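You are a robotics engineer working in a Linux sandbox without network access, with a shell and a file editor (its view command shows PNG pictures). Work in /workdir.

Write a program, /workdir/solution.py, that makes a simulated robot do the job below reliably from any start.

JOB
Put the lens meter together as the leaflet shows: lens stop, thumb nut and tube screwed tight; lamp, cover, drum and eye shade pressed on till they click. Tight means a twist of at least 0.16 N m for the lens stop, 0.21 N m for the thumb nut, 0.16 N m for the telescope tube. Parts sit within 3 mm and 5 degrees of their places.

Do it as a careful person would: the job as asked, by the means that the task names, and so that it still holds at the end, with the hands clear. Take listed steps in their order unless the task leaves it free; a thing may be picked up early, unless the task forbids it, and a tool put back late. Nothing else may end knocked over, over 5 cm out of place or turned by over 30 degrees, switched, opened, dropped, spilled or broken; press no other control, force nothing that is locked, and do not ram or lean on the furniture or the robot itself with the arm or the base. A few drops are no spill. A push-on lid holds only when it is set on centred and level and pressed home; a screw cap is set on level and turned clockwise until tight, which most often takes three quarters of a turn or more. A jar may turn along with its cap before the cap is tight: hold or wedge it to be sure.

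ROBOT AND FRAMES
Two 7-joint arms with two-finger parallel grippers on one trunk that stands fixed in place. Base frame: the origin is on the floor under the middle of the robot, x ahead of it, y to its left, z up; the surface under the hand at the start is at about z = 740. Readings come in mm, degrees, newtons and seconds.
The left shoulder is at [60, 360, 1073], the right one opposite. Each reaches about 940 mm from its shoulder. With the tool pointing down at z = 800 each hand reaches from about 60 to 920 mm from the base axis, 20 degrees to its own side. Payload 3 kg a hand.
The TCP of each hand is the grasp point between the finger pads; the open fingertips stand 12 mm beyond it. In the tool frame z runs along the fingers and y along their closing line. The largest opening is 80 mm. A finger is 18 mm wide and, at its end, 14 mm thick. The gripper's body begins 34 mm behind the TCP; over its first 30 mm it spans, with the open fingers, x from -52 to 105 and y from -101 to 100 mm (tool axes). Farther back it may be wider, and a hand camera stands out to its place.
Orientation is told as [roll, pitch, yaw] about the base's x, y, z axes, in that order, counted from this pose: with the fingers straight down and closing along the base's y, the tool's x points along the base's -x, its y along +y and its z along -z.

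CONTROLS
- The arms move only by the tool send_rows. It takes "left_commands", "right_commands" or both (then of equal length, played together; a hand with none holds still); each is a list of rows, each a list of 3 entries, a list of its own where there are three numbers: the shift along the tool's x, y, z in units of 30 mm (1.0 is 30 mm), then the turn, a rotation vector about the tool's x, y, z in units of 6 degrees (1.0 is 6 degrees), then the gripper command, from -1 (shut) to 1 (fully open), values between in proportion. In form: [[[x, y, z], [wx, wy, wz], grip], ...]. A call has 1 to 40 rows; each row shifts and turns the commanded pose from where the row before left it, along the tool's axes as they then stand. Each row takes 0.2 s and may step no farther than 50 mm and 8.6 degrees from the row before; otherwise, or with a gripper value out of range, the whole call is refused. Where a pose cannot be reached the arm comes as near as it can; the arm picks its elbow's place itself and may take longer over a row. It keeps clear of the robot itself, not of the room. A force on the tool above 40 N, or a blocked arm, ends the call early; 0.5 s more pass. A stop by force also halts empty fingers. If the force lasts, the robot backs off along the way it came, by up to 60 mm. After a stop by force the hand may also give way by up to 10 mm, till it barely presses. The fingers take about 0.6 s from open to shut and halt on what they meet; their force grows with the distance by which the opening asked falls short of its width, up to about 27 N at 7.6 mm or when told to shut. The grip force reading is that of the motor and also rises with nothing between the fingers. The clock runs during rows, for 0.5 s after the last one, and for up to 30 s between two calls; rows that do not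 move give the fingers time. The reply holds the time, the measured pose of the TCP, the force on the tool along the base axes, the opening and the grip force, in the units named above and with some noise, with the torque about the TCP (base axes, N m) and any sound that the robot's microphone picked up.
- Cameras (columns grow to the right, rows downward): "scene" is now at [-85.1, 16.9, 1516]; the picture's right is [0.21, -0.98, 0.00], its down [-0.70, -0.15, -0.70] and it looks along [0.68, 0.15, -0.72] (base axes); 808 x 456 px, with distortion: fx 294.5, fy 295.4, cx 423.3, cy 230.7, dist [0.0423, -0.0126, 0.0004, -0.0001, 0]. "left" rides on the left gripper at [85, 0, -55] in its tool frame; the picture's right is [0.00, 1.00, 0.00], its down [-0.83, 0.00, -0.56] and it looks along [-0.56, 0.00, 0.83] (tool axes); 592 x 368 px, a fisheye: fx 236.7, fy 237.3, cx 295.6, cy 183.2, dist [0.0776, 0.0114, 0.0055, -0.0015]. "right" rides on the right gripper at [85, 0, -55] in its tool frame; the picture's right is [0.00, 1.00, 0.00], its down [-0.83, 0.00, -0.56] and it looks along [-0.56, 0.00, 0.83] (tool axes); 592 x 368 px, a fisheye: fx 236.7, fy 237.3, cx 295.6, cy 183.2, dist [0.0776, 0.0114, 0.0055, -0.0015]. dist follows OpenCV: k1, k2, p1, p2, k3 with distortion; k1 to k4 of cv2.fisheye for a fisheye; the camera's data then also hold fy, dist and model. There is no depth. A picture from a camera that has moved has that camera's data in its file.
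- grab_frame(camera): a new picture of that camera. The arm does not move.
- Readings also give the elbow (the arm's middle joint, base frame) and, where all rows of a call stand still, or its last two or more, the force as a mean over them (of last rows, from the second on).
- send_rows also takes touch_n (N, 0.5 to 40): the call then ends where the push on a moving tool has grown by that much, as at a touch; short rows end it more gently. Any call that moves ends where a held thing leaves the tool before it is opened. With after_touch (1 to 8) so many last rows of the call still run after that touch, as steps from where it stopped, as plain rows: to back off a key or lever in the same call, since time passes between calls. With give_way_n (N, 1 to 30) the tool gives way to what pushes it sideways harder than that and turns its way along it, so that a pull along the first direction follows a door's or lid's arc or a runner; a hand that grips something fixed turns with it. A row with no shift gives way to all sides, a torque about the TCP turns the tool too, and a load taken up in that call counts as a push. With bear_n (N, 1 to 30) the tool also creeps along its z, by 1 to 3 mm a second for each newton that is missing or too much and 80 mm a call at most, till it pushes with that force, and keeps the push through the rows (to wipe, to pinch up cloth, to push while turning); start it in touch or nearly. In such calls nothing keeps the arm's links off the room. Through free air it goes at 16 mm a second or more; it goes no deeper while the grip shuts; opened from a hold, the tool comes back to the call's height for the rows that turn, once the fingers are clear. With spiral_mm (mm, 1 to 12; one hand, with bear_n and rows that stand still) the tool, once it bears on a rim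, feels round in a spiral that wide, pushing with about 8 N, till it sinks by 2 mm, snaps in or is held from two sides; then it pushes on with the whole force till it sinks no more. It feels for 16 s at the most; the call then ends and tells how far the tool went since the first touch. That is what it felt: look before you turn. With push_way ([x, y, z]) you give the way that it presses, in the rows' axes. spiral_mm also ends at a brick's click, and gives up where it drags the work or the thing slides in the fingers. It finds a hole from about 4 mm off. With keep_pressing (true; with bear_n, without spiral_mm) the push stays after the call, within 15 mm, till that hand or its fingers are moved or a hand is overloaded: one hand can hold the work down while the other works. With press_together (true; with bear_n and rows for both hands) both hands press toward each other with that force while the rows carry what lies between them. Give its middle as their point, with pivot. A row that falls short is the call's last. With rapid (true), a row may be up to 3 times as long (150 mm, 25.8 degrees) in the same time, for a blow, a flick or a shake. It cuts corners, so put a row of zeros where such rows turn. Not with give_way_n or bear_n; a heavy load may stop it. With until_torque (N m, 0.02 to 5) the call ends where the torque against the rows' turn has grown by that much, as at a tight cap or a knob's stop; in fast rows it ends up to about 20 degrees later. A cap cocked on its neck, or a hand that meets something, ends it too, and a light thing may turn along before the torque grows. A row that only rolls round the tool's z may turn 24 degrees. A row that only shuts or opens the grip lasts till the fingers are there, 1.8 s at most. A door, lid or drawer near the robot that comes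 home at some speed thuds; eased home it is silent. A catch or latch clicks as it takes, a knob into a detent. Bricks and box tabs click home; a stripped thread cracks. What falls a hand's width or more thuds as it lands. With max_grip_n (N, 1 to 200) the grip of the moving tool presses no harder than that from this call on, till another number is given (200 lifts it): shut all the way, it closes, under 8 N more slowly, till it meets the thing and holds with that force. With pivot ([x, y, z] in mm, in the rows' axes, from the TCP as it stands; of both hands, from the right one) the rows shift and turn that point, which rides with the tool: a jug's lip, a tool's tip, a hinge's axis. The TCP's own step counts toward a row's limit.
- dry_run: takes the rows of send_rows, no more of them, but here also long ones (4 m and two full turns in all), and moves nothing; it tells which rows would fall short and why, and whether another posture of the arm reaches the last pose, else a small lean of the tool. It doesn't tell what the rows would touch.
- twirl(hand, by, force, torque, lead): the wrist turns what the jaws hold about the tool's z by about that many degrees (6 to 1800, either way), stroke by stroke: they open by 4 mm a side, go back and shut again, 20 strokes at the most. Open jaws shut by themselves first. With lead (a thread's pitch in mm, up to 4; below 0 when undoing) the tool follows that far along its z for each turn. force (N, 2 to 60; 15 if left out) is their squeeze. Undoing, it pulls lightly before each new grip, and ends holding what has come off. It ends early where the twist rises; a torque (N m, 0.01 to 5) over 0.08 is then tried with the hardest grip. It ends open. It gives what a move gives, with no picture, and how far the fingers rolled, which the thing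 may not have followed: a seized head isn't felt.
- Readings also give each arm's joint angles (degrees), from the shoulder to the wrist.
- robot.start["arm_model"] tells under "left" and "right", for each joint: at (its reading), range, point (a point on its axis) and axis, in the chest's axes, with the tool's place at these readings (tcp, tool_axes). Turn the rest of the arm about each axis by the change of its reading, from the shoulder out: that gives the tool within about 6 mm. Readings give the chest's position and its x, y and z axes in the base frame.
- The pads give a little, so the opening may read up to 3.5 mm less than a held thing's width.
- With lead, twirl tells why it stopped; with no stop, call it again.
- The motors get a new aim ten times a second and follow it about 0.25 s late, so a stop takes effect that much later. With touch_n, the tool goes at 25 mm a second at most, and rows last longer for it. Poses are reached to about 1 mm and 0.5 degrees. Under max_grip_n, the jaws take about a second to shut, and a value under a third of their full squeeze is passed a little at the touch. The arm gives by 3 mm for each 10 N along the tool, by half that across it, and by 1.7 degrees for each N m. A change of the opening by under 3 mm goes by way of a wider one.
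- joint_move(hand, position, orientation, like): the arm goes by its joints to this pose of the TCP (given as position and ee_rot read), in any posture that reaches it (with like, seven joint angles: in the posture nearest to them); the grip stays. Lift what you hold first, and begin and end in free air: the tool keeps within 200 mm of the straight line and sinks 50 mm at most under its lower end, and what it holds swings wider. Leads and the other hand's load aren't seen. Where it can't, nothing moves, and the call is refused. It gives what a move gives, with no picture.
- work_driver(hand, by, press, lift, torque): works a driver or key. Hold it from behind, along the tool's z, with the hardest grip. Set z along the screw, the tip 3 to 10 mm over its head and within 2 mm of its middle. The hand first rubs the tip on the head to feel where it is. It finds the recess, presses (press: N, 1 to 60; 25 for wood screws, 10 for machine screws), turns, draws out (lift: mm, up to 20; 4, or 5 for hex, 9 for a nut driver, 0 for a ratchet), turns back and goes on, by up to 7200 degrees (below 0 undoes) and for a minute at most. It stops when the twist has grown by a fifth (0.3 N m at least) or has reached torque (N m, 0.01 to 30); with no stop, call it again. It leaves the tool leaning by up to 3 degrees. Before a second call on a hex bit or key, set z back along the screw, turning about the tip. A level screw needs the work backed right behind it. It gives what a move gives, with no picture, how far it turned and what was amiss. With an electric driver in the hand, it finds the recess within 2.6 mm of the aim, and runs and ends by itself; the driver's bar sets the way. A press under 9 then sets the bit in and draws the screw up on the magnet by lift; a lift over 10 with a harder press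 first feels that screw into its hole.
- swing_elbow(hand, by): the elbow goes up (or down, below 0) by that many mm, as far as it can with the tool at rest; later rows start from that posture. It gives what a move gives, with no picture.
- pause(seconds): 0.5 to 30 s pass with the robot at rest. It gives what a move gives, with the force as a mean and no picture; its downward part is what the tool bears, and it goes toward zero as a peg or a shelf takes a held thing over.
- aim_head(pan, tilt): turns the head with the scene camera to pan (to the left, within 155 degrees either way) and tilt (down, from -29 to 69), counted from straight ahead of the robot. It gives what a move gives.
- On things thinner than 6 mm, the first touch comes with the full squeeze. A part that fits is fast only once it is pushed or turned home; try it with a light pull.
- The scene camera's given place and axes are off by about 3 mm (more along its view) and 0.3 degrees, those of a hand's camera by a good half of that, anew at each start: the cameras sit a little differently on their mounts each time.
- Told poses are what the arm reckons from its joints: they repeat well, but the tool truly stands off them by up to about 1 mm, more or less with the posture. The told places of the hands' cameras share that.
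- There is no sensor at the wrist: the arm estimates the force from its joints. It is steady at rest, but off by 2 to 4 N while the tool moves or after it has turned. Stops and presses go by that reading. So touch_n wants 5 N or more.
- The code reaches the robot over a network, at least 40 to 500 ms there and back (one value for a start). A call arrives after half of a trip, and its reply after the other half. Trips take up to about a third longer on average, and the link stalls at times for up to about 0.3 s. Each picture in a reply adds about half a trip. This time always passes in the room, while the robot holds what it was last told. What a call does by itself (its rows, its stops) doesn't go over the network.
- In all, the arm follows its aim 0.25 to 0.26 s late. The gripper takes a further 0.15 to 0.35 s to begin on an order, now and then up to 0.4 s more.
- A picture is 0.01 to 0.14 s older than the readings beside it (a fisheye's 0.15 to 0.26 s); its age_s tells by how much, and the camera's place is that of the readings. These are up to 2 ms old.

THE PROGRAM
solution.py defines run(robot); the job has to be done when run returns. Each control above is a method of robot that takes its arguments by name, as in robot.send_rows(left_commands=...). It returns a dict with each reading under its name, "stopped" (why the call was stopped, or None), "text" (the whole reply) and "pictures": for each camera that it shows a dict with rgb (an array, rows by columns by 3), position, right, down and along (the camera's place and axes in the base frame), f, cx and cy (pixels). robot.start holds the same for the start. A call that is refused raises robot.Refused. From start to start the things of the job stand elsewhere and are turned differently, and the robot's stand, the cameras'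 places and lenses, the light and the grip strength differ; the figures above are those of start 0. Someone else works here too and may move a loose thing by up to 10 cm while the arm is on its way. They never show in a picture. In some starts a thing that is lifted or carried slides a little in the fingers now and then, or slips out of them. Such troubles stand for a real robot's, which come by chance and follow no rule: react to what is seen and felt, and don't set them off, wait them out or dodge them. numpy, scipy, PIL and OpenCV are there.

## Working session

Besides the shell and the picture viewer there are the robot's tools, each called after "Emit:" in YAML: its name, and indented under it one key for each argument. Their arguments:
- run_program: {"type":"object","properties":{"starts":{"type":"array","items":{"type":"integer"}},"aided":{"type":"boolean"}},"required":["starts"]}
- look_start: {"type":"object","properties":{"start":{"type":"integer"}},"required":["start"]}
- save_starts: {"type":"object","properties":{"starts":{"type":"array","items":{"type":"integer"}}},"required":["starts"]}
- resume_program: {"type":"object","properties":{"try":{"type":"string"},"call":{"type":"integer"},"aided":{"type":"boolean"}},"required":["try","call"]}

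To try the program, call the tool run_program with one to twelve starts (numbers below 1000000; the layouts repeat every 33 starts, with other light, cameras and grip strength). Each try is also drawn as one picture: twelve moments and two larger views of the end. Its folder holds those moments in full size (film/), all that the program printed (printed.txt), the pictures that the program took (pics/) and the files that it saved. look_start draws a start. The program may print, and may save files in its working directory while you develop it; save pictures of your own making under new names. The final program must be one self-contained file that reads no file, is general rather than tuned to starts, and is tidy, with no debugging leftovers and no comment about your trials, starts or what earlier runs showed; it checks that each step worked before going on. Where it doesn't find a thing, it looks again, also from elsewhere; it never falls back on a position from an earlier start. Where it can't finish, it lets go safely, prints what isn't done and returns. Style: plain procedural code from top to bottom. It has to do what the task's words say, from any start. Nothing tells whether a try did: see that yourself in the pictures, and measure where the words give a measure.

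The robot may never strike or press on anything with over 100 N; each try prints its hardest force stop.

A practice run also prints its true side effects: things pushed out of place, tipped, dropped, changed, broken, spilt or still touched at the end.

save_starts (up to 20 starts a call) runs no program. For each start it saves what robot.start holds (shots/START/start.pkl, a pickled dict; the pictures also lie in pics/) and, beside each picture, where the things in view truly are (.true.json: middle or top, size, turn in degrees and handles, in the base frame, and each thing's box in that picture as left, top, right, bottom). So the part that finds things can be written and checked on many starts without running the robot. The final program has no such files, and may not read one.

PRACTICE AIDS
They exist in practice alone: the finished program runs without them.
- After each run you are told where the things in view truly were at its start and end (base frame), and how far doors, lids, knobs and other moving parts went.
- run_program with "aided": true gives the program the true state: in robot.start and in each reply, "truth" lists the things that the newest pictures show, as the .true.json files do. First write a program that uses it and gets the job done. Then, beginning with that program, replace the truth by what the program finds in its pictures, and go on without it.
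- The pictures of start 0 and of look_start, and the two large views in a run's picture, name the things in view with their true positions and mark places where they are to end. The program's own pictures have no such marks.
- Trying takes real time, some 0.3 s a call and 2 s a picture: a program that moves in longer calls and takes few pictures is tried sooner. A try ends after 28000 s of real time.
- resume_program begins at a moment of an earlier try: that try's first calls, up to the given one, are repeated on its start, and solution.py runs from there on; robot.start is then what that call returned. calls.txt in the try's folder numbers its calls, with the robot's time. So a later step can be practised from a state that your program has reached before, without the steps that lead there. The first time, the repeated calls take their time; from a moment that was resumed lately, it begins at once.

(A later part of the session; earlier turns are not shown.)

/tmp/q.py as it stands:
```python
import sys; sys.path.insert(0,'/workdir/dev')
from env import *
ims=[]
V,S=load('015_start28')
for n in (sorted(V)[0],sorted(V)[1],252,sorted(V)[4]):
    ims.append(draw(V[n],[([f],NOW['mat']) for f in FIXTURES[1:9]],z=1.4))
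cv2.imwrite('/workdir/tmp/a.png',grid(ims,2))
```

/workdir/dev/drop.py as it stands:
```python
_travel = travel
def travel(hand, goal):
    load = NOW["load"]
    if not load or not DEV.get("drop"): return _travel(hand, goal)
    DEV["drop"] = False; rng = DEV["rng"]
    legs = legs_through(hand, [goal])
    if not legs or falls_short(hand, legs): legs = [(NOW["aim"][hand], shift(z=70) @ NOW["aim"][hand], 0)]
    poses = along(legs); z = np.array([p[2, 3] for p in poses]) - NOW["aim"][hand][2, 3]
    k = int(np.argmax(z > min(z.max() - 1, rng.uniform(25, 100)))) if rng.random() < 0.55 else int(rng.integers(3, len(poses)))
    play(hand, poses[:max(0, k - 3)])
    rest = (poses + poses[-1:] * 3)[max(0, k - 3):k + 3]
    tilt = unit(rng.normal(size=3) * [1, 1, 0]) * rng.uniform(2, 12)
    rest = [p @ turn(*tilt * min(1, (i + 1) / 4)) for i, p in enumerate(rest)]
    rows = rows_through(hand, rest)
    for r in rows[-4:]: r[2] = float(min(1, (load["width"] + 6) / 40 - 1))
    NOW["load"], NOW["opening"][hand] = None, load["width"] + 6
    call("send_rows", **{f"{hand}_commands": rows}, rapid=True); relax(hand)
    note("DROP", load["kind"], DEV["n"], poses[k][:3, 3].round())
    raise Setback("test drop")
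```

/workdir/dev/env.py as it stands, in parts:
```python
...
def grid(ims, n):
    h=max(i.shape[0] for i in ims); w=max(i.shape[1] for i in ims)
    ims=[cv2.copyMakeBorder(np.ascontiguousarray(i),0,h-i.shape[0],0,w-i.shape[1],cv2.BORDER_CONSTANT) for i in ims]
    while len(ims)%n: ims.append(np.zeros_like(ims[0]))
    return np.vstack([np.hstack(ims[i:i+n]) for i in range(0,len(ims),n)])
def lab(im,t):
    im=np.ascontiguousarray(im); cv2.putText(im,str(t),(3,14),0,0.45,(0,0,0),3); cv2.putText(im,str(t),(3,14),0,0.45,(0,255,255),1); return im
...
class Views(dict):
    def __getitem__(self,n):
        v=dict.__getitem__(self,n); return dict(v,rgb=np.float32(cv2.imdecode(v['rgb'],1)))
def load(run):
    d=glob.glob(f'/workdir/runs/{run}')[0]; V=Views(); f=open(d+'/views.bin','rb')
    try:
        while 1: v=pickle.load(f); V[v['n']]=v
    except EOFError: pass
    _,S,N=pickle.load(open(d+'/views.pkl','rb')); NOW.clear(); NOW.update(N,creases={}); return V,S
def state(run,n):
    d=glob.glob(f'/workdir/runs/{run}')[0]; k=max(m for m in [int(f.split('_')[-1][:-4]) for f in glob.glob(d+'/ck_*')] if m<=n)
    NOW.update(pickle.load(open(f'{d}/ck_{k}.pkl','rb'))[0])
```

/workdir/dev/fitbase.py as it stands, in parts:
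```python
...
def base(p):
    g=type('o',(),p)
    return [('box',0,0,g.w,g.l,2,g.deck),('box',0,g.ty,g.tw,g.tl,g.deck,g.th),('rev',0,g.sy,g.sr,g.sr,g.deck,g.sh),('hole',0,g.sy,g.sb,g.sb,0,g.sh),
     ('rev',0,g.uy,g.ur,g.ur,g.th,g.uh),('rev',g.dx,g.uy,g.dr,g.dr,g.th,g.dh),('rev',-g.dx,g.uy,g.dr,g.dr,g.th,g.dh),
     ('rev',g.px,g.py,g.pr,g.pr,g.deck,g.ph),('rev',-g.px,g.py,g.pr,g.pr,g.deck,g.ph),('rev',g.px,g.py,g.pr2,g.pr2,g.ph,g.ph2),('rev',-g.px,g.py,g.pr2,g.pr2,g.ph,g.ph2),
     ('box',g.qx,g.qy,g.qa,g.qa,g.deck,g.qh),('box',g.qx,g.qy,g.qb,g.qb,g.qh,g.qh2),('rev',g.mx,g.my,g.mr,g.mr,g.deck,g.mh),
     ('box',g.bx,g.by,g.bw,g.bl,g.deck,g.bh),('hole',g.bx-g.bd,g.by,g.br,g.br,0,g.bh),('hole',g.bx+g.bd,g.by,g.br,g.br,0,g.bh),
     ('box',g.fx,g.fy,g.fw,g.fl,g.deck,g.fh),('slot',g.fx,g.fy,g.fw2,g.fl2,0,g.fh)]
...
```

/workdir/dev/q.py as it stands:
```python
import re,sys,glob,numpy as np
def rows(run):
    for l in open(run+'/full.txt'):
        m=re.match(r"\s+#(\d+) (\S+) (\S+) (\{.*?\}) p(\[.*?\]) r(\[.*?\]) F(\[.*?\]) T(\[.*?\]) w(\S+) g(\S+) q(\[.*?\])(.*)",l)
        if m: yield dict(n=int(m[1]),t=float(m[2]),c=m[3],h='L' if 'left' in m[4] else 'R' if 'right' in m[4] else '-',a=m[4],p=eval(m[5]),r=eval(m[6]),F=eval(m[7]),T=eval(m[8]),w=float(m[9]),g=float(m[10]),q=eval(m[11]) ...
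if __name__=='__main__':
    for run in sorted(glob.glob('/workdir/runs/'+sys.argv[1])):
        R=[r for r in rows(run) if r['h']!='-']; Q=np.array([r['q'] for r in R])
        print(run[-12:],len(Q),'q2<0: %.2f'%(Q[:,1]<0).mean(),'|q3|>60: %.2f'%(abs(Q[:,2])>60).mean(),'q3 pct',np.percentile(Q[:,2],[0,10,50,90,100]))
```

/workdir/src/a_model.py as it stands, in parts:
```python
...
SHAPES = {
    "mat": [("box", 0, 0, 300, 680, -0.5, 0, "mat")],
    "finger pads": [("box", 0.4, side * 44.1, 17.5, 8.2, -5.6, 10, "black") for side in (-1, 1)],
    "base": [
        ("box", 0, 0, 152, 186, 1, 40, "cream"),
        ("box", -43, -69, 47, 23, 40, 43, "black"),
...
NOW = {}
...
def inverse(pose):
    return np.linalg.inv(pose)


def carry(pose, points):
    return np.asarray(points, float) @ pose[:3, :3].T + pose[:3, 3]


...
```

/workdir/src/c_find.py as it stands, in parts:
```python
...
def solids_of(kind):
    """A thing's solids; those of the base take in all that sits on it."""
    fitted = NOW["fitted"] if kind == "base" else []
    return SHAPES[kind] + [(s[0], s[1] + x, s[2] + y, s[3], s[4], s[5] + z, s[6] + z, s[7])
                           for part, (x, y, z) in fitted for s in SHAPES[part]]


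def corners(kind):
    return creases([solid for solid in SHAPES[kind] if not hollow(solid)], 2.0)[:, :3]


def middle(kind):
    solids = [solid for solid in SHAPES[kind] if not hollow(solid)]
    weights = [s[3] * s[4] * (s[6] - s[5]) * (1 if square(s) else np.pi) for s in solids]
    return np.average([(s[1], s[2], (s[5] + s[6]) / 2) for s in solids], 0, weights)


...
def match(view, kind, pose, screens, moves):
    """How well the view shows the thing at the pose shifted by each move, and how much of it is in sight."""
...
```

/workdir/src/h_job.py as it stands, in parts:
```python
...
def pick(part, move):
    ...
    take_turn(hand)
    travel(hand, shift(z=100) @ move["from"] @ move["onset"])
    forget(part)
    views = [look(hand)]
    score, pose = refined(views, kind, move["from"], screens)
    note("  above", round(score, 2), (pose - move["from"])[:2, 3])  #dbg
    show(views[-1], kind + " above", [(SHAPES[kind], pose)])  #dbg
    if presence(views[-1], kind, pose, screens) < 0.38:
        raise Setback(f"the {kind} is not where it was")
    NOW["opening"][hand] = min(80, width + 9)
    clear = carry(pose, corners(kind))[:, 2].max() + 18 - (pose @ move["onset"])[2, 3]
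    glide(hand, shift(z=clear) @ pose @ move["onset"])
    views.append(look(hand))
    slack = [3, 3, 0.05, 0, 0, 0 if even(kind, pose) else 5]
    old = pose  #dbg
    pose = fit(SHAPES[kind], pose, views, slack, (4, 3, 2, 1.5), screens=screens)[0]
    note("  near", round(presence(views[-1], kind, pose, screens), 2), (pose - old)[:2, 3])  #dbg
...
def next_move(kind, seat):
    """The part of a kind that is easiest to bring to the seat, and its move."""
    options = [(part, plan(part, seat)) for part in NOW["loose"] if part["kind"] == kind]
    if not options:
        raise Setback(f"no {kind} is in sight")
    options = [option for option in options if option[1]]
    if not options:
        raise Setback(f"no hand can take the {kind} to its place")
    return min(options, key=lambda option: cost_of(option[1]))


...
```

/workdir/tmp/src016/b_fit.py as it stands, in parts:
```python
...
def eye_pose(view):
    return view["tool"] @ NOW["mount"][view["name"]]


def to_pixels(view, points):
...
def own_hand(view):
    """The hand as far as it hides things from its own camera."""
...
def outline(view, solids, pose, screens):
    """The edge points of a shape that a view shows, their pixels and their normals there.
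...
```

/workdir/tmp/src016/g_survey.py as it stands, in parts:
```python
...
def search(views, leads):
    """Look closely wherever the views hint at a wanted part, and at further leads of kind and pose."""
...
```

Emit:
run_program:
  starts: [2,3,4,7,12,13,15,16,17,18]
  aided: true

```text
start 2: the program ran to its end; ended at 1351 s after 600 calls; force stops 0; side effects: none; picture: runs/018_start2/film.png
truly, at the start (base frame, mm): meter base middle [684.0, 52.0, 823.0], turned -84.0 degrees; battery middle [499.0, 422.0, 764.0], turned 35.0 degrees; battery middle [511.0, 55.0, 764.0], turned -148.0 degrees; axis wheel middle [788.0, 217.0, 746.0], turned 126.0 degrees; marker pad middle [836.0, 331.0, 747.0], turned -120.0 degrees; lens table middle [625.0, 202.0, 749.0], turned 26.0 degrees; marker arm middle [502.0, -311.0, 750.0], turned 89.0 degrees; marker pin middle [686.0, 262.0, 753.0], turned 175.0 degrees; marker pin middle [478.0, 124.0, 753.0], turned -109.0 degrees; marker pin middle [482.0, -80.0, 753.0], turned -152.0 degrees; telescope bridge middle [685.0, -141.0, 753.0], turned -80.0 degrees; eyepiece middle [545.0, -54.0, 756.0], turned 79.0 degrees; battery cover middle [761.0, 305.0, 751.0], turned 41.0 degrees; target lamp middle [651.0, 330.0, 752.0], turned 6.0 degrees; lens stop middle [602.0, 342.0, 762.0], turned -152.0 degrees; power drum middle [538.0, 120.0, 750.0], turned 110.0 degrees
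truly, at the end (base frame, mm): meter base middle [684.0, 52.0, 823.0], turned -84.0 degrees; battery middle [499.0, 422.0, 764.0], turned 35.0 degrees; battery middle [628.0, 102.0, 790.0], turned -66.0 degrees; axis wheel middle [788.0, 217.0, 746.0], turned 126.0 degrees; marker pad middle [838.0, 326.0, 747.0], turned -137.0 degrees; lens table middle [714.0, 55.0, 837.0], turned 96.0 degrees; marker arm middle [510.0, -206.0, 750.0], turned -147.0 degrees; marker pin middle [689.0, 265.0, 745.0], turned 146.0 degrees; marker pin middle [652.0, -96.0, 745.0], turned 176.0 degrees; marker pin middle [648.0, -73.0, 745.0], turned 102.0 degrees; telescope bridge middle [673.0, -133.0, 753.0], turned -74.0 degrees; eyepiece middle [751.0, 309.0, 756.0], turned 90.0 degrees; battery cover middle [793.0, 257.0, 759.0], turned -96.0 degrees; target lamp middle [651.0, 330.0, 752.0], turned 6.0 degrees; lens stop middle [515.0, 341.0, 771.0], turned -111.0 degrees; power drum middle [535.0, 119.0, 750.0], turned 107.0 degrees
Not done: the lamp is not fitted; the battery is not fitted; the battery is not fitted; the wheel is not fitted; the cover is not fitted; the drum is not fitted; the stop is not fitted; the table is not fitted; the pad is not fitted; the arm is not fitted; the pin is not fitted; the pin is not fitted; the pin is not fitted; the bridge is not fitted; the nut is not fitted; the tube is not fitted; the eyepiece is not fitted; the shade is not fitted.

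start 3: the program ran to its end; ended at 1420 s after 612 calls; force stops 0; side effects: none; picture: runs/018_start3/film.png
truly, at the start (base frame, mm): meter base middle [689.0, -16.0, 823.0], turned -94.0 degrees; battery middle [486.0, 46.0, 764.0], turned 105.0 degrees; battery middle [533.0, 65.0, 764.0], turned 179.0 degrees; axis wheel middle [649.0, 139.0, 746.0], turned -107.0 degrees; marker pad middle [831.0, 300.0, 747.0], turned -113.0 degrees; lens table middle [695.0, 243.0, 749.0], turned -53.0 degrees; marker arm middle [539.0, -155.0, 750.0], turned -48.0 degrees; marker pin middle [599.0, -180.0, 753.0], turned 83.0 degrees; marker pin middle [714.0, 165.0, 753.0], turned 116.0 degrees; marker pin middle [565.0, -93.0, 753.0], turned -102.0 degrees; telescope bridge middle [557.0, -277.0, 753.0], turned 163.0 degrees; eyepiece middle [710.0, -178.0, 756.0], turned -58.0 degrees; battery cover middle [584.0, 153.0, 751.0], turned -86.0 degrees; target lamp middle [798.0, 104.0, 752.0], turned 85.0 degrees; lens stop middle [611.0, 276.0, 762.0], turned 20.0 degrees; power drum middle [743.0, 114.0, 750.0], turned 9.0 degrees
truly, at the end (base frame, mm): meter base middle [689.0, -16.0, 823.0], turned -94.0 degrees; battery middle [522.0, 15.0, 747.0], turned -166.0 degrees; battery middle [493.0, 81.0, 747.0], turned -112.0 degrees; axis wheel middle [659.0, 138.0, 746.0], turned -108.0 degrees; marker pad middle [831.0, 300.0, 747.0], turned -114.0 degrees; lens table middle [700.0, 54.0, 787.0], turned 97.0 degrees; marker arm middle [609.0, -215.0, 747.0], turned -14.0 degrees; marker pin middle [621.0, -111.0, 745.0], turned 132.0 degrees; marker pin middle [714.0, 165.0, 753.0], turned 116.0 degrees; marker pin middle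 [564.0, -94.0, 753.0], turned -102.0 degrees; telescope bridge middle [556.0, -275.0, 753.0], turned 165.0 degrees; eyepiece middle [625.0, -273.0, 755.0], turned -47.0 degrees; battery cover middle [590.0, 101.0, 751.0], turned -69.0 degrees; target lamp middle [810.0, 161.0, 748.0], turned 143.0 degrees; lens stop middle [599.0, 168.0, 756.0], turned -19.0 degrees; power drum middle [729.0, 105.0, 750.0], turned -5.0 degrees
Not done: the lamp is not fitted; the battery is not fitted; the battery is not fitted; the wheel is not fitted; the cover is not fitted; the drum is not fitted; the stop is not fitted; the table is not fitted; the pad is not fitted; the arm is not fitted; the pin is not fitted; the pin is not fitted; the pin is not fitted; the bridge is not fitted; the nut is not fitted; the tube is not fitted; the eyepiece is not fitted; the shade is not fitted.

start 4: the program ran to its end; ended at 1405 s after 598 calls; force stops 0; side effects: lm ocular on the floor; picture: runs/018_start4/film.png
truly, at the start (base frame, mm): meter base middle [664.0, -110.0, 823.0], turned -90.0 degrees; battery middle [739.0, -2.0, 764.0], turned -101.0 degrees; battery middle [566.0, 196.0, 764.0], turned 73.0 degrees; axis wheel middle [520.0, -68.0, 746.0], turned -39.0 degrees; marker pad middle [765.0, 100.0, 747.0], turned 111.0 degrees; lens table middle [674.0, 50.0, 749.0], turned 58.0 degrees; marker arm middle [628.0, -442.0, 750.0], turned -10.0 degrees; marker pin middle [746.0, 159.0, 753.0], turned -54.0 degrees; marker pin middle [690.0, 140.0, 753.0], turned -71.0 degrees; marker pin middle [761.0, 54.0, 753.0], turned 176.0 degrees; telescope bridge middle [622.0, -277.0, 753.0], turned -28.0 degrees; eyepiece middle [502.0, -439.0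, 756.0], turned 9.0 degrees; battery cover middle [582.0, 48.0, 751.0], turned 75.0 degrees; target lamp middle [573.0, 137.0, 752.0], turned -94.0 degrees; lens stop middle [645.0, 151.0, 762.0], turned 160.0 degrees; power drum middle [841.0, 168.0, 750.0], turned 154.0 degrees
truly, at the end (base frame, mm): meter base middle [664.0, -110.0, 823.0], turned -90.0 degrees; battery middle [803.0, 41.0, 747.0], turned 174.0 degrees; battery middle [598.0, 200.0, 747.0], turned 115.0 degrees; axis wheel middle [607.0, -97.0, 789.0], turned -168.0 degrees; marker pad middle [765.0, 94.0, 747.0], turned 112.0 degrees; lens table middle [662.0, 57.0, 747.0], turned 69.0 degrees; marker arm middle [696.0, -232.0, 747.0], turned -151.0 degrees; marker pin middle [770.0, 158.0, 745.0], turned -91.0 degrees; marker pin middle [690.0, 138.0, 745.0], turned -89.0 degrees; marker pin middle [828.0, 48.0, 745.0], turned -96.0 degrees; telescope bridge middle [620.0, -277.0, 753.0], turned -24.0 degrees; eyepiece middle [295.0, -219.0, 15.0], turned 34.0 degrees; battery cover middle [563.0, 58.0, 754.0], turned 70.0 degrees; target lamp middle [586.0, 170.0, 748.0], turned 60.0 degrees; lens stop middle [650.0, 187.0, 756.0], turned 159.0 degrees; power drum middle [667.0, -37.0, 790.0], turned 90.0 degrees
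Not done: the lamp is not fitted; the battery is not fitted; the battery is not fitted; the wheel is not fitted; the cover is not fitted; the drum is not fitted; the stop is not fitted; the table is not fitted; the pad is not fitted; the arm is not fitted; the pin is not fitted; the pin is not fitted; the pin is not fitted; the bridge is not fitted; the nut is not fitted; the tube is not fitted; the eyepiece is not fitted; the shade is not fitted.

start 7: the program ran to its end; ended at 1120 s after 495 calls; force stops 0; side effects: none; picture: runs/018_start7/film.png
truly, at the start (base frame, mm): meter base middle [603.0, 62.0, 823.0], turned -91.0 degrees; battery middle [759.0, 166.0, 764.0], turned -75.0 degrees; battery middle [612.0, 212.0, 764.0], turned -171.0 degrees; axis wheel middle [563.0, 328.0, 746.0], turned -103.0 degrees; marker pad middle [655.0, -66.0, 747.0], turned -64.0 degrees; lens table middle [759.0, 292.0, 749.0], turned 6.0 degrees; marker arm middle [476.0, -298.0, 750.0], turned 76.0 degrees; marker pin middle [681.0, 241.0, 753.0], turned 13.0 degrees; marker pin middle [589.0, 253.0, 753.0], turned 47.0 degrees; marker pin middle [653.0, 346.0, 753.0], turned -140.0 degrees; telescope bridge middle [536.0, -159.0, 753.0], turned -70.0 degrees; eyepiece middle [431.0, -177.0, 756.0], turned -91.0 degrees; battery cover middle [763.0, 349.0, 751.0], turned 24.0 degrees; target lamp middle [456.0, 54.0, 752.0], turned 149.0 degrees; lens stop middle [700.0, 200.0, 762.0], turned 18.0 degrees; power drum middle [533.0, 181.0, 750.0], turned -119.0 degrees
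truly, at the end (base frame, mm): 
Not done: the lamp is not fitted; the battery is not fitted; the battery is not fitted; the wheel is not fitted; the cover is not fitted; the drum is not fitted; the stop is not fitted; the table is not fitted; the pad is not fitted; the arm is not fitted; the pin is not fitted; the pin is not fitted; the pin is not fitted; the bridge is not fitted; the nut is not fitted; the tube is not fitted; the eyepiece is not fitted; the shade is not fitted.

start 12: the program ran to its end; ended at 1114 s after 551 calls; force stops 0; side effects: none; picture: runs/018_start12/film.png
truly, at the start (base frame, mm): meter base middle [684.0, 32.0, 823.0], turned -96.0 degrees; battery middle [543.0, 159.0, 764.0], turned -159.0 degrees; battery middle [678.0, 352.0, 764.0], turned 30.0 degrees; axis wheel middle [611.0, 271.0, 746.0], turned -79.0 degrees; marker pad middle [690.0, 272.0, 747.0], turned -114.0 degrees; lens table middle [828.0, 356.0, 749.0], turned 180.0 degrees; marker arm middle [520.0, 20.0, 750.0], turned 17.0 degrees; marker pin middle [788.0, 214.0, 753.0], turned 154.0 degrees; marker pin middle [469.0, 262.0, 753.0], turned -61.0 degrees; marker pin middle [469.0, 50.0, 753.0], turned -109.0 degrees; telescope bridge middle [553.0, -133.0, 753.0], turned 89.0 degrees; eyepiece middle [658.0, -282.0, 756.0], turned -105.0 degrees; battery cover middle [746.0, 168.0, 751.0], turned -78.0 degrees; target lamp middle [865.0, 228.0, 752.0], turned 40.0 degrees; lens stop middle [628.0, 387.0, 762.0], turned 176.0 degrees; power drum middle [622.0, 154.0, 750.0], turned -17.0 degrees
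truly, at the end (base frame, mm): meter base middle [684.0, 32.0, 823.0], turned -96.0 degrees; battery middle [559.0, 238.0, 747.0], turned 134.0 degrees; battery middle [692.0, 317.0, 747.0], turned 26.0 degrees; axis wheel middle [677.0, 33.0, 786.0], turned 64.0 degrees; marker pad middle [632.0, -21.0, 790.0], turned -97.0 degrees; lens table middle [828.0, 358.0, 749.0], turned -178.0 degrees; marker arm middle [521.0, 23.0, 750.0], turned 17.0 degrees; marker pin middle [786.0, 216.0, 753.0], turned 157.0 degrees; marker pin middle [474.0, 255.0, 745.0], turned -141.0 degrees; marker pin middle [480.0, 44.0, 745.0], turned -28.0 degrees; telescope bridge middle [552.0, -133.0, 753.0], turned 88.0 degrees; eyepiece middle [661.0, -285.0, 756.0], turned -110.0 degrees; battery cover middle [724.0, 164.0, 754.0], turned -62.0 degrees; target lamp middle [842.0, 220.0, 748.0], turned 83.0 degrees; lens stop middle [703.0, 128.0, 756.0], turned 71.0 degrees; power drum middle [567.0, 192.0, 750.0], turned 143.0 degrees
Not done: the lamp is not fitted; the battery is not fitted; the battery is not fitted; the wheel is not fitted; the cover is not fitted; the drum is not fitted; the stop is not fitted; the table is not fitted; the pad is not fitted; the arm is not fitted; the pin is not fitted; the pin is not fitted; the pin is not fitted; the bridge is not fitted; the nut is not fitted; the tube is not fitted; the eyepiece is not fitted; the shade is not fitted.

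start 13: the program ran to its end; ended at 1234 s after 591 calls; force stops 0; side effects: lm ocular on the floor; picture: runs/018_start13/film.png
truly, at the start (base frame, mm): meter base middle [654.0, 55.0, 823.0], turned -92.0 degrees; battery middle [646.0, 418.0, 764.0], turned -71.0 degrees; battery middle [647.0, 359.0, 764.0], turned -118.0 degrees; axis wheel middle [623.0, 292.0, 746.0], turned -160.0 degrees; marker pad middle [887.0, 286.0, 747.0], turned 121.0 degrees; lens table middle [768.0, 425.0, 749.0], turned -39.0 degrees; marker arm middle [489.0, 59.0, 750.0], turned -14.0 degrees; marker pin middle [511.0, -18.0, 753.0], turned 100.0 degrees; marker pin middle [638.0, -61.0, 753.0], turned -160.0 degrees; marker pin middle [559.0, 385.0, 753.0], turned 28.0 degrees; telescope bridge middle [575.0, -140.0, 753.0], turned -76.0 degrees; eyepiece middle [680.0, -135.0, 756.0], turned 161.0 degrees; battery cover middle [500.0, 146.0, 751.0], turned -17.0 degrees; target lamp middle [573.0, 182.0, 752.0], turned 25.0 degrees; lens stop middle [696.0, 223.0, 762.0], turned 65.0 degrees; power drum middle [795.0, 274.0, 750.0], turned -179.0 degrees
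truly, at the end (base frame, mm): meter base middle [654.0, 55.0, 823.0], turned -92.0 degrees; battery middle [607.0, 206.0, 747.0], turned 151.0 degrees; battery middle [692.0, 351.0, 747.0], turned -158.0 degrees; axis wheel middle [620.0, 291.0, 746.0], turned -160.0 degrees; marker pad middle [887.0, 291.0, 747.0], turned 109.0 degrees; lens table middle [618.0, 56.0, 792.0], turned 127.0 degrees; marker arm middle [476.0, 72.0, 750.0], turned -21.0 degrees; marker pin middle [567.0, 0.0, 785.0], turned 164.0 degrees; marker pin middle [479.0, -29.0, 745.0], turned -179.0 degrees; marker pin middle [626.0, -1.0, 785.0], turned 60.0 degrees; telescope bridge middle [575.0, -136.0, 753.0], turned -75.0 degrees; eyepiece middle [356.0, -183.0, 16.0], turned 138.0 degrees; battery cover middle [501.0, 169.0, 751.0], turned 90.0 degrees; target lamp middle [546.0, 75.0, 748.0], turned 47.0 degrees; lens stop middle [674.0, 203.0, 756.0], turned 136.0 degrees; power drum middle [794.0, 279.0, 750.0], turned -173.0 degrees
Not done: the lamp is not fitted; the battery is not fitted; the battery is not fitted; the wheel is not fitted; the cover is not fitted; the drum is not fitted; the stop is not fitted; the table is not fitted; the pad is not fitted; the arm is not fitted; the pin is not fitted; the pin is not fitted; the pin is not fitted; the bridge is not fitted; the nut is not fitted; the tube is not fitted; the eyepiece is not fitted; the shade is not fitted.

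start 15: the program ran to its end; ended at 1373 s after 612 calls; force stops 0; side effects: lm tube on the floor; picture: runs/018_start15/film.png
truly, at the start (base frame, mm): meter base middle [640.0, -113.0, 823.0], turned -91.0 degrees; battery middle [701.0, 123.0, 764.0], turned 50.0 degrees; battery middle [544.0, 216.0, 764.0], turned 127.0 degrees; axis wheel middle [764.0, 38.0, 746.0], turned -8.0 degrees; marker pad middle [499.0, -53.0, 747.0], turned 59.0 degrees; lens table middle [811.0, 152.0, 749.0], turned -159.0 degrees; marker arm middle [704.0, -378.0, 750.0], turned -95.0 degrees; marker pin middle [632.0, 5.0, 753.0], turned 126.0 degrees; marker pin middle [586.0, 236.0, 753.0], turned -154.0 degrees; marker pin middle [689.0, 186.0, 753.0], turned -91.0 degrees; telescope bridge middle [616.0, -474.0, 753.0], turned 11.0 degrees; eyepiece middle [492.0, -428.0, 756.0], turned -94.0 degrees; battery cover middle [622.0, 50.0, 751.0], turned -171.0 degrees; target lamp middle [650.0, 171.0, 752.0], turned -177.0 degrees; lens stop middle [578.0, 166.0, 762.0], turned -18.0 degrees; power drum middle [695.0, -282.0, 750.0], turned 134.0 degrees
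truly, at the end (base frame, mm): meter base middle [640.0, -113.0, 823.0], turned -91.0 degrees; battery middle [701.0, 121.0, 764.0], turned 51.0 degrees; battery middle [531.0, 247.0, 747.0], turned -157.0 degrees; axis wheel middle [765.0, 42.0, 746.0], turned -9.0 degrees; marker pad middle [503.0, -62.0, 747.0], turned 46.0 degrees; lens table middle [801.0, 3.0, 749.0], turned -105.0 degrees; marker arm middle [726.0, -457.0, 750.0], turned -4.0 degrees; marker pin middle [597.0, -167.0, 786.0], turned 30.0 degrees; marker pin middle [558.0, 249.0, 745.0], turned -160.0 degrees; marker pin middle [685.0, 189.0, 745.0], turned -133.0 degrees; telescope bridge middle [691.0, -277.0, 819.0], turned 122.0 degrees; eyepiece middle [658.0, -98.0, 795.0], turned -121.0 degrees; battery cover middle [576.0, 67.0, 751.0], turned -121.0 degrees; target lamp middle [606.0, 176.0, 752.0], turned -1.0 degrees; lens stop middle [583.0, 116.0, 756.0], turned 114.0 degrees; power drum middle [693.0, -273.0, 750.0], turned 128.0 degrees
Not done: the lamp is not fitted; the battery is not fitted; the battery is not fitted; the wheel is not fitted; the cover is not fitted; the drum is not fitted; the stop is not fitted; the table is not fitted; the pad is not fitted; the arm is not fitted; the pin is not fitted; the pin is not fitted; the pin is not fitted; the bridge is not fitted; the nut is not fitted; the tube is not fitted; the eyepiece is not fitted; the shade is not fitted.

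start 16: the program ran to its end; ended at 1542 s after 602 calls; force stops 0; side effects: none; picture: runs/018_start16/film.png
truly, at the start (base frame, mm): meter base middle [675.0, -24.0, 823.0], turned -84.0 degrees; battery middle [568.0, 88.0, 764.0], turned -100.0 degrees; battery middle [594.0, 183.0, 764.0], turned -99.0 degrees; axis wheel middle [669.0, 330.0, 746.0], turned -163.0 degrees; marker pad middle [682.0, 169.0, 747.0], turned -90.0 degrees; lens table middle [621.0, 269.0, 749.0], turned 174.0 degrees; marker arm middle [736.0, -173.0, 750.0], turned -46.0 degrees; marker pin middle [519.0, 59.0, 753.0], turned -162.0 degrees; marker pin middle [492.0, -50.0, 753.0], turned 64.0 degrees; marker pin middle [813.0, 314.0, 753.0], turned 128.0 degrees; telescope bridge middle [528.0, -205.0, 753.0], turned -84.0 degrees; eyepiece middle [742.0, -249.0, 756.0], turned -118.0 degrees; battery cover middle [474.0, 342.0, 751.0], turned 121.0 degrees; target lamp middle [723.0, 231.0, 752.0], turned 82.0 degrees; lens stop middle [530.0, 13.0, 762.0], turned 27.0 degrees; power drum middle [730.0, 120.0, 750.0], turned -77.0 degrees
truly, at the end (base frame, mm): meter base middle [675.0, -24.0, 823.0], turned -84.0 degrees; battery middle [572.0, 81.0, 764.0], turned -84.0 degrees; battery middle [587.0, 152.0, 747.0], turned -17.0 degrees; axis wheel middle [677.0, 335.0, 746.0], turned -162.0 degrees; marker pad middle [631.0, -84.0, 792.0], turned -124.0 degrees; lens table middle [612.0, 205.0, 747.0], turned 156.0 degrees; marker arm middle [739.0, -171.0, 750.0], turned -54.0 degrees; marker pin middle [666.0, -47.0, 785.0], turned -93.0 degrees; marker pin middle [538.0, -68.0, 745.0], turned 97.0 degrees; telescope bridge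 middle [523.0, -213.0, 753.0], turned -70.0 degrees; eyepiece middle [732.0, -554.0, 755.0], turned -113.0 degrees; battery cover middle [573.0, 100.0, 766.0], turned 87.0 degrees; target lamp middle [711.0, -25.0, 788.0], turned -74.0 degrees; lens stop middle [641.0, -21.0, 802.0], turned -3.0 degrees; power drum middle [727.0, 119.0, 750.0], turned -75.0 degrees; thumb nut middle [676.0, -389.0, 747.0], turned -39.0 degrees
Not done: the lamp is not fitted; the battery is not fitted; the battery is not fitted; the wheel is not fitted; the cover is not fitted; the drum is not fitted; the stop is not fitted; the table is not fitted; the pad is not fitted; the arm is not fitted; the pin is not fitted; the pin is not fitted; the pin is not fitted; the bridge is not fitted; the nut is not fitted; the tube is not fitted; the eyepiece is not fitted; the shade is not fitted.

start 17: the program ran to its end; ended at 1132 s after 519 calls; force stops 0; side effects: none; picture: runs/018_start17/film.png
truly, at the start (base frame, mm): meter base middle [650.0, 8.0, 823.0], turned -93.0 degrees; battery middle [558.0, -109.0, 764.0], turned -109.0 degrees; battery middle [570.0, 203.0, 764.0], turned -40.0 degrees; axis wheel middle [784.0, 178.0, 746.0], turned -141.0 degrees; marker pad middle [719.0, 333.0, 747.0], turned -133.0 degrees; lens table middle [707.0, 275.0, 749.0], turned 0.0 degrees; marker arm middle [682.0, -164.0, 750.0], turned 163.0 degrees; marker pin middle [502.0, 21.0, 753.0], turned -103.0 degrees; marker pin middle [476.0, -14.0, 753.0], turned -78.0 degrees; marker pin middle [618.0, 238.0, 753.0], turned 36.0 degrees; telescope bridge middle [550.0, -232.0, 753.0], turned -98.0 degrees; eyepiece middle [748.0, -130.0, 756.0], turned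 -148.0 degrees; battery cover middle [495.0, -102.0, 751.0], turned -15.0 degrees; target lamp middle [472.0, 92.0, 752.0], turned 14.0 degrees; lens stop middle [585.0, 321.0, 762.0], turned 24.0 degrees; power drum middle [674.0, 212.0, 750.0], turned 160.0 degrees
truly, at the end (base frame, mm): meter base middle [650.0, 8.0, 823.0], turned -93.0 degrees; battery middle [607.0, -212.0, 747.0], turned 92.0 degrees; battery middle [576.0, 174.0, 747.0], turned -164.0 degrees; axis wheel middle [785.0, 177.0, 746.0], turned -142.0 degrees; marker pad middle [718.0, 304.0, 747.0], turned -103.0 degrees; lens table middle [738.0, 250.0, 749.0], turned -124.0 degrees; marker arm middle [655.0, -197.0, 749.0], turned 64.0 degrees; marker pin middle [482.0, -6.0, 745.0], turned -155.0 degrees; marker pin middle [544.0, -112.0, 745.0], turned -179.0 degrees; marker pin middle [618.0, 240.0, 753.0], turned 38.0 degrees; telescope bridge middle [684.0, 6.0, 878.0], turned -93.0 degrees; eyepiece middle [642.0, 6.0, 822.0], turned -100.0 degrees; battery cover middle [583.0, 49.0, 794.0], turned -95.0 degrees; target lamp middle [472.0, 92.0, 752.0], turned 14.0 degrees; lens stop middle [585.0, 321.0, 762.0], turned 24.0 degrees; power drum middle [674.0, 212.0, 750.0], turned 160.0 degrees
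Not done: the lamp is not fitted; the battery is not fitted; the battery is not fitted; the wheel is not fitted; the cover is not fitted; the drum is not fitted; the stop is not fitted; the table is not fitted; the pad is not fitted; the arm is not fitted; the pin is not fitted; the pin is not fitted; the pin is not fitted; the bridge is not fitted; the nut is not fitted; the tube is not fitted; the eyepiece is not fitted; the shade is not fitted.

start 18: the program ran to its end; ended at 1255 s after 615 calls; force stops 0; side effects: none; picture: runs/018_start18/film.png
truly, at the start (base frame, mm): meter base middle [678.0, -22.0, 823.0], turned -87.0 degrees; battery middle [566.0, 212.0, 764.0], turned -29.0 degrees; battery middle [523.0, 66.0, 764.0], turned 110.0 degrees; axis wheel middle [523.0, -32.0, 746.0], turned 65.0 degrees; marker pad middle [658.0, 341.0, 747.0], turned -17.0 degrees; lens table middle [868.0, 229.0, 749.0], turned 147.0 degrees; marker arm middle [664.0, -129.0, 750.0], turned -90.0 degrees; marker pin middle [746.0, 86.0, 753.0], turned 85.0 degrees; marker pin middle [612.0, -163.0, 753.0], turned -131.0 degrees; marker pin middle [574.0, 283.0, 753.0], turned 160.0 degrees; telescope bridge middle [577.0, -236.0, 753.0], turned -90.0 degrees; eyepiece middle [681.0, -183.0, 756.0], turned -7.0 degrees; battery cover middle [610.0, 130.0, 751.0], turned 56.0 degrees; target lamp middle [639.0, 266.0, 752.0], turned 54.0 degrees; lens stop middle [810.0, 113.0, 762.0], turned -7.0 degrees; power drum middle [656.0, 212.0, 750.0], turned -145.0 degrees
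truly, at the end (base frame, mm): meter base middle [678.0, -22.0, 823.0], turned -87.0 degrees; battery middle [567.0, 105.0, 747.0], turned 143.0 degrees; battery middle [499.0, 15.0, 747.0], turned -103.0 degrees; axis wheel middle [516.0, -27.0, 746.0], turned 66.0 degrees; marker pad middle [667.0, 337.0, 747.0], turned -87.0 degrees; lens table middle [866.0, 228.0, 749.0], turned 146.0 degrees; marker arm middle [478.0, -120.0, 750.0], turned -132.0 degrees; marker pin middle [746.0, 86.0, 753.0], turned 85.0 degrees; marker pin middle [464.0, -264.0, 745.0], turned -146.0 degrees; marker pin middle [626.0, -90.0, 786.0], turned 169.0 degrees; telescope bridge middle [693.0, -5.0, 831.0], turned -106.0 degrees; eyepiece middle [504.0, -235.0, 755.0], turned 45.0 degrees; battery cover middle [563.0, 152.0, 760.0], turned -17.0 degrees; target lamp middle [638.0, 266.0, 752.0], turned 54.0 degrees; lens stop middle [808.0, 113.0, 762.0], turned -7.0 degrees; power drum middle [657.0, 224.0, 750.0], turned -148.0 degrees
Not done: the lamp is not fitted; the battery is not fitted; the battery is not fitted; the wheel is not fitted; the cover is not fitted; the drum is not fitted; the stop is not fitted; the table is not fitted; the pad is not fitted; the arm is not fitted; the pin is not fitted; the pin is not fitted; the pin is not fitted; the bridge is not fitted; the nut is not fitted; the tube is not fitted; the eyepiece is not fitted; the shade is not fitted.
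```

```bash
cd /workdir
for d in runs/018*; do echo $d $(grep -c DROP $d/log.txt) $(grep -c UNSEEN $d/log.txt) $(grep -c LOST $d/log.txt) dry $(grep -c "  dry" $d/log.txt) $(grep SETBACK $d/log.txt | grep -v "test drop" | sed 's/SETBACK//; s/is not where it was/moved/; s/to its place//; s/ the / /g' | tr '\n' ';'); done; python dev/q.py '018*' | cut -c1-50 | tr '\n' ' '; cat runs/018*/log.txt | grep "  dry" | grep -o "(row [0-9]*: [^;]*" | sed 's/(row [0-9]*: //' | sort | uniq -c
```

```text
runs/018_start12 16 3 0 dry 0 no hand can take nut ; tube moved;
runs/018_start13 16 3 1 dry 0 bridge slipped; lamp moved;
runs/018_start15 18 3 0 dry 0
runs/018_start16 16 4 0 dry 0 tube moved; battery moved;
runs/018_start17 14 3 0 dry 0 no hand can take lamp ; no hand can take stop ; no hand can take drum ; no hand can take wheel ;
runs/018_start18 18 2 0 dry 0
runs/018_start2 14 4 2 dry 2 tube moved; no hand can take lamp ; no hand can take wheel ; battery moved;
runs/018_start3 16 1 0 dry 1 shade moved; fingers did not shut on drum as meant;
runs/018_start4 18 2 2 dry 0
runs/018_start7 14 0 10 dry 0 tube moved; pin moved; hand met something on its way to wheel; pin moved;
/018_start12 257 q2<0: 0.07 |q3|>60: 0.04 q3 pct [ /018_start13 275 q2<0: 0.07 |q3|>60: 0.07 q3 pct [ /018_start15 289 q2<0: 0.06 |q3|>60: 0.06 q3 pct [ /018_start16 282 q2<0: 0.10 |q3|>60: 0.04 q3 pct [ /018_start17 248 q2<0: 0.08 |q3|>60: 0.11 q3 pct [ /018_start18 290 q2<0: 0.09 |q3|>60: 0.06 q3 pct [ s/018_start2 275 q2<0: 0.08 |q3|>60: 0.03 q3 pct [ s/018_start3 284 q2<0: 0.08 |q3|>60: 0.02 q3 pct [ s/018_start4 281 q2<0: 0.05 |q3|>60: 0.03 q3 pct [ s/018_start7 234 q2<0: 0.10 |q3|>60: 0.04 q3 pct [       3 the arm is stretched
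```

```bash
cd /workdir/dev; cat > cases.py <<'E'
from env import *
import re
def cases(run):
    out=[];c=None
    for l in open(f'/workdir/runs/{run}/log.txt'):
        w=l.split()
        if l.startswith('CASE'): c=dict(run=run,n=int(w[1]),kind=w[2],true=None,found=None,end=10**6,points=[]); out.append(c)
        elif c is None: continue
        elif l.startswith('TRUE') and 'array' in l: c['true']=np.array(eval(re.search(r'array\((\[.*?\])',l)[1]))
        elif l.startswith('  inspect') and c['end']>10**5: c['points'].append(np.array(l.split('[')[1].split(']')[0].split(),float))
        elif l.startswith('found '+c['kind']): c['found']=l[6:].strip()
        elif re.match(r'\w+ #\d+ t=',l) and c['end']>10**5: c['end']=int(w[1][1:])
    return out
RUNS=sorted(r.split('/')[-1] for r in glob.glob('/workdir/runs/018*'))
def close_views(V,c):
    p=c['points'][-1]; ns=[n for n in sorted(V) if c['n']<n<=c['end'] and dict.__getitem__(V,n)['width']>75]
    ns=[n for n in ns if np.linalg.norm(carry(inverse(dict.__getitem__(V,n)['tool']),p)[:2])<6]
    return [V[n] for n in ns[-3:]]
def crop(v,p,r,size,items=()):
    u=to_pixels(v,p); rr=r*v['f']/np.linalg.norm(eye_pose(v)[:3,3]-p); z=size/2/rr; M=np.array([[-z,0,size/2+z*u[0]],[0,-z,size/2+z*u[1]]])
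    im=cv2.warpAffine(np.uint8(v['rgb'])[...,::-1],M,(size,size),flags=cv2.INTER_CUBIC)
    for s,P in items:
        for q in outline(v,s,P,[own_hand(v),(solids_of('base'),NOW['base'])])[1]@M[:,:2].T+M[:,2]: cv2.circle(im,tuple((q*16).astype(int)),7,(255,0,255),-1,cv2.LINE_AA,4)
    return im
def centre(k,P): q=carry(P,corners(k)); return (q.min(0)+q.max(0))/2
E
python - <<'E'
from cases import *
ims=[]
for r in RUNS:
    V,S=load(r)
    for c in cases(r):
        if c['true'] is not None and c['points'] and not c['found']:
            vs=close_views(V,c)
            if vs: ims.append(lab(crop(vs[0],c['true'],max(45,np.ptp(corners(c['kind']),axis=0).max()*0.8),200),f"{r[9:]}:{c['n']} {c['kind']}"))
cv2.imwrite('/workdir/tmp/a.png',grid(ims,7))
E
```

```text
(no output)
```

View /workdir/tmp/a.png

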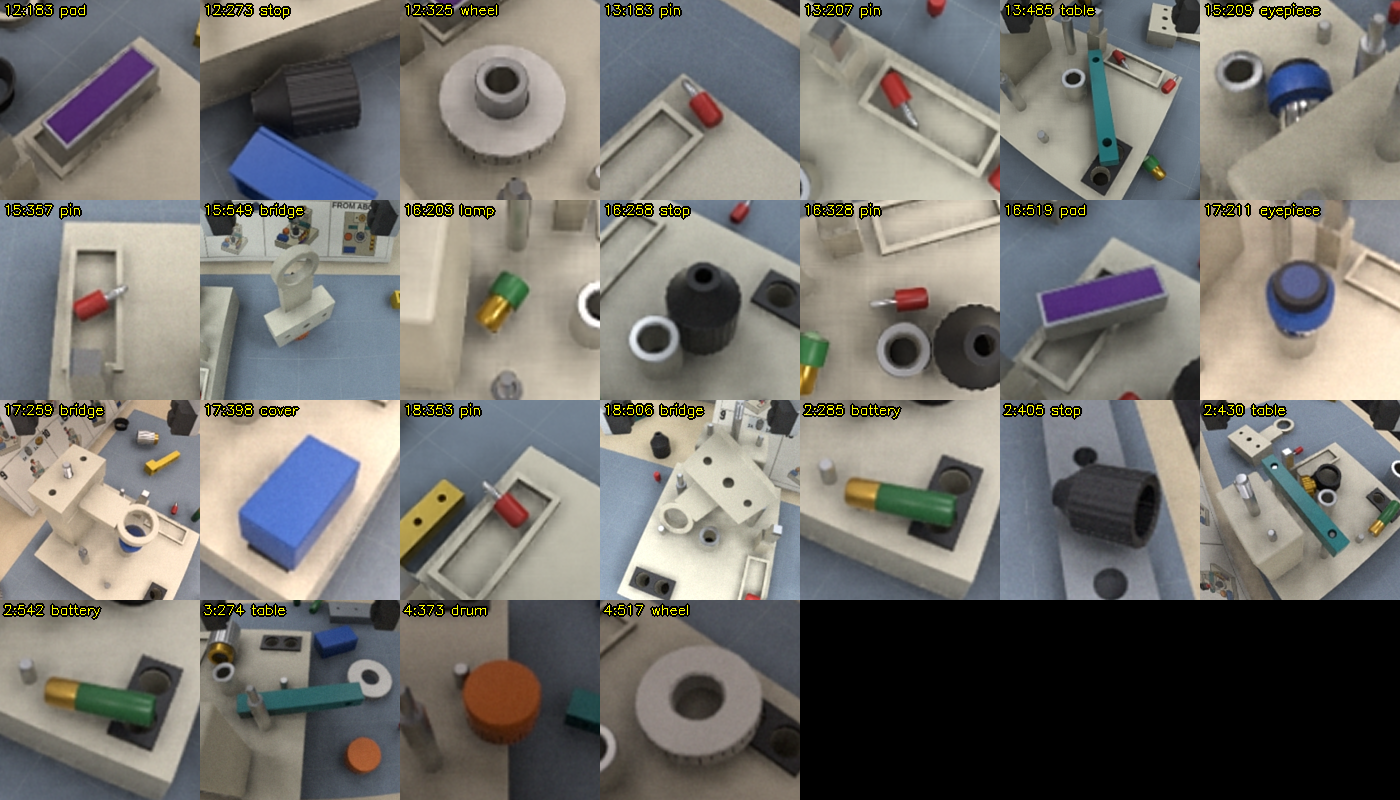

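```bash
cd /workdir/dev; cat > mkcases.py <<'E'
from cases import *
ims=[];ALL=[]
for r in RUNS:
    V,S=load(r); final=list(NOW['loose']); cs=cases(r)
    for i,c in enumerate(cs):
        if not c['points']: continue
        vs=close_views(V,c)
        if not vs: continue
        c['views']=[v['n'] for v in vs]; c['pose']=None
        if c['found']:
            at=np.array(c['found'].split('[')[1].split(']')[0].split(),float); pool=list(final)
            for d in cs[i+1:i+2]: state(r,d['n']); pool+=NOW['loose']
            m=[p for p in pool if p['kind']==c['kind'] and np.linalg.norm(carry(p['pose'],middle(p['kind']))-at)<1.5]
            if m:
                c['pose']=P=m[0]['pose']; sc=float(c['found'].split()[1]); e=0 if c['true'] is None else abs(centre(c['kind'],P)-c['true']).max()
                if e>2.5 or sc<0.58: ims.append(lab(crop(vs[0],centre(c['kind'],P),np.ptp(corners(c['kind']),axis=0).max()*0.7+5,175,[(SHAPES[c['kind']],P)]),f"{r[9:]}:{c['n']} {sc} e{e:.0f}"))
        ALL.append(c)
pickle.dump(ALL,open('/workdir/tmp/cases.pkl','wb')); print(len(ALL),len(ims))
cv2.imwrite('/workdir/tmp/a.png',grid(ims,8))
E
python mkcases.py
```

```text
160 23
```

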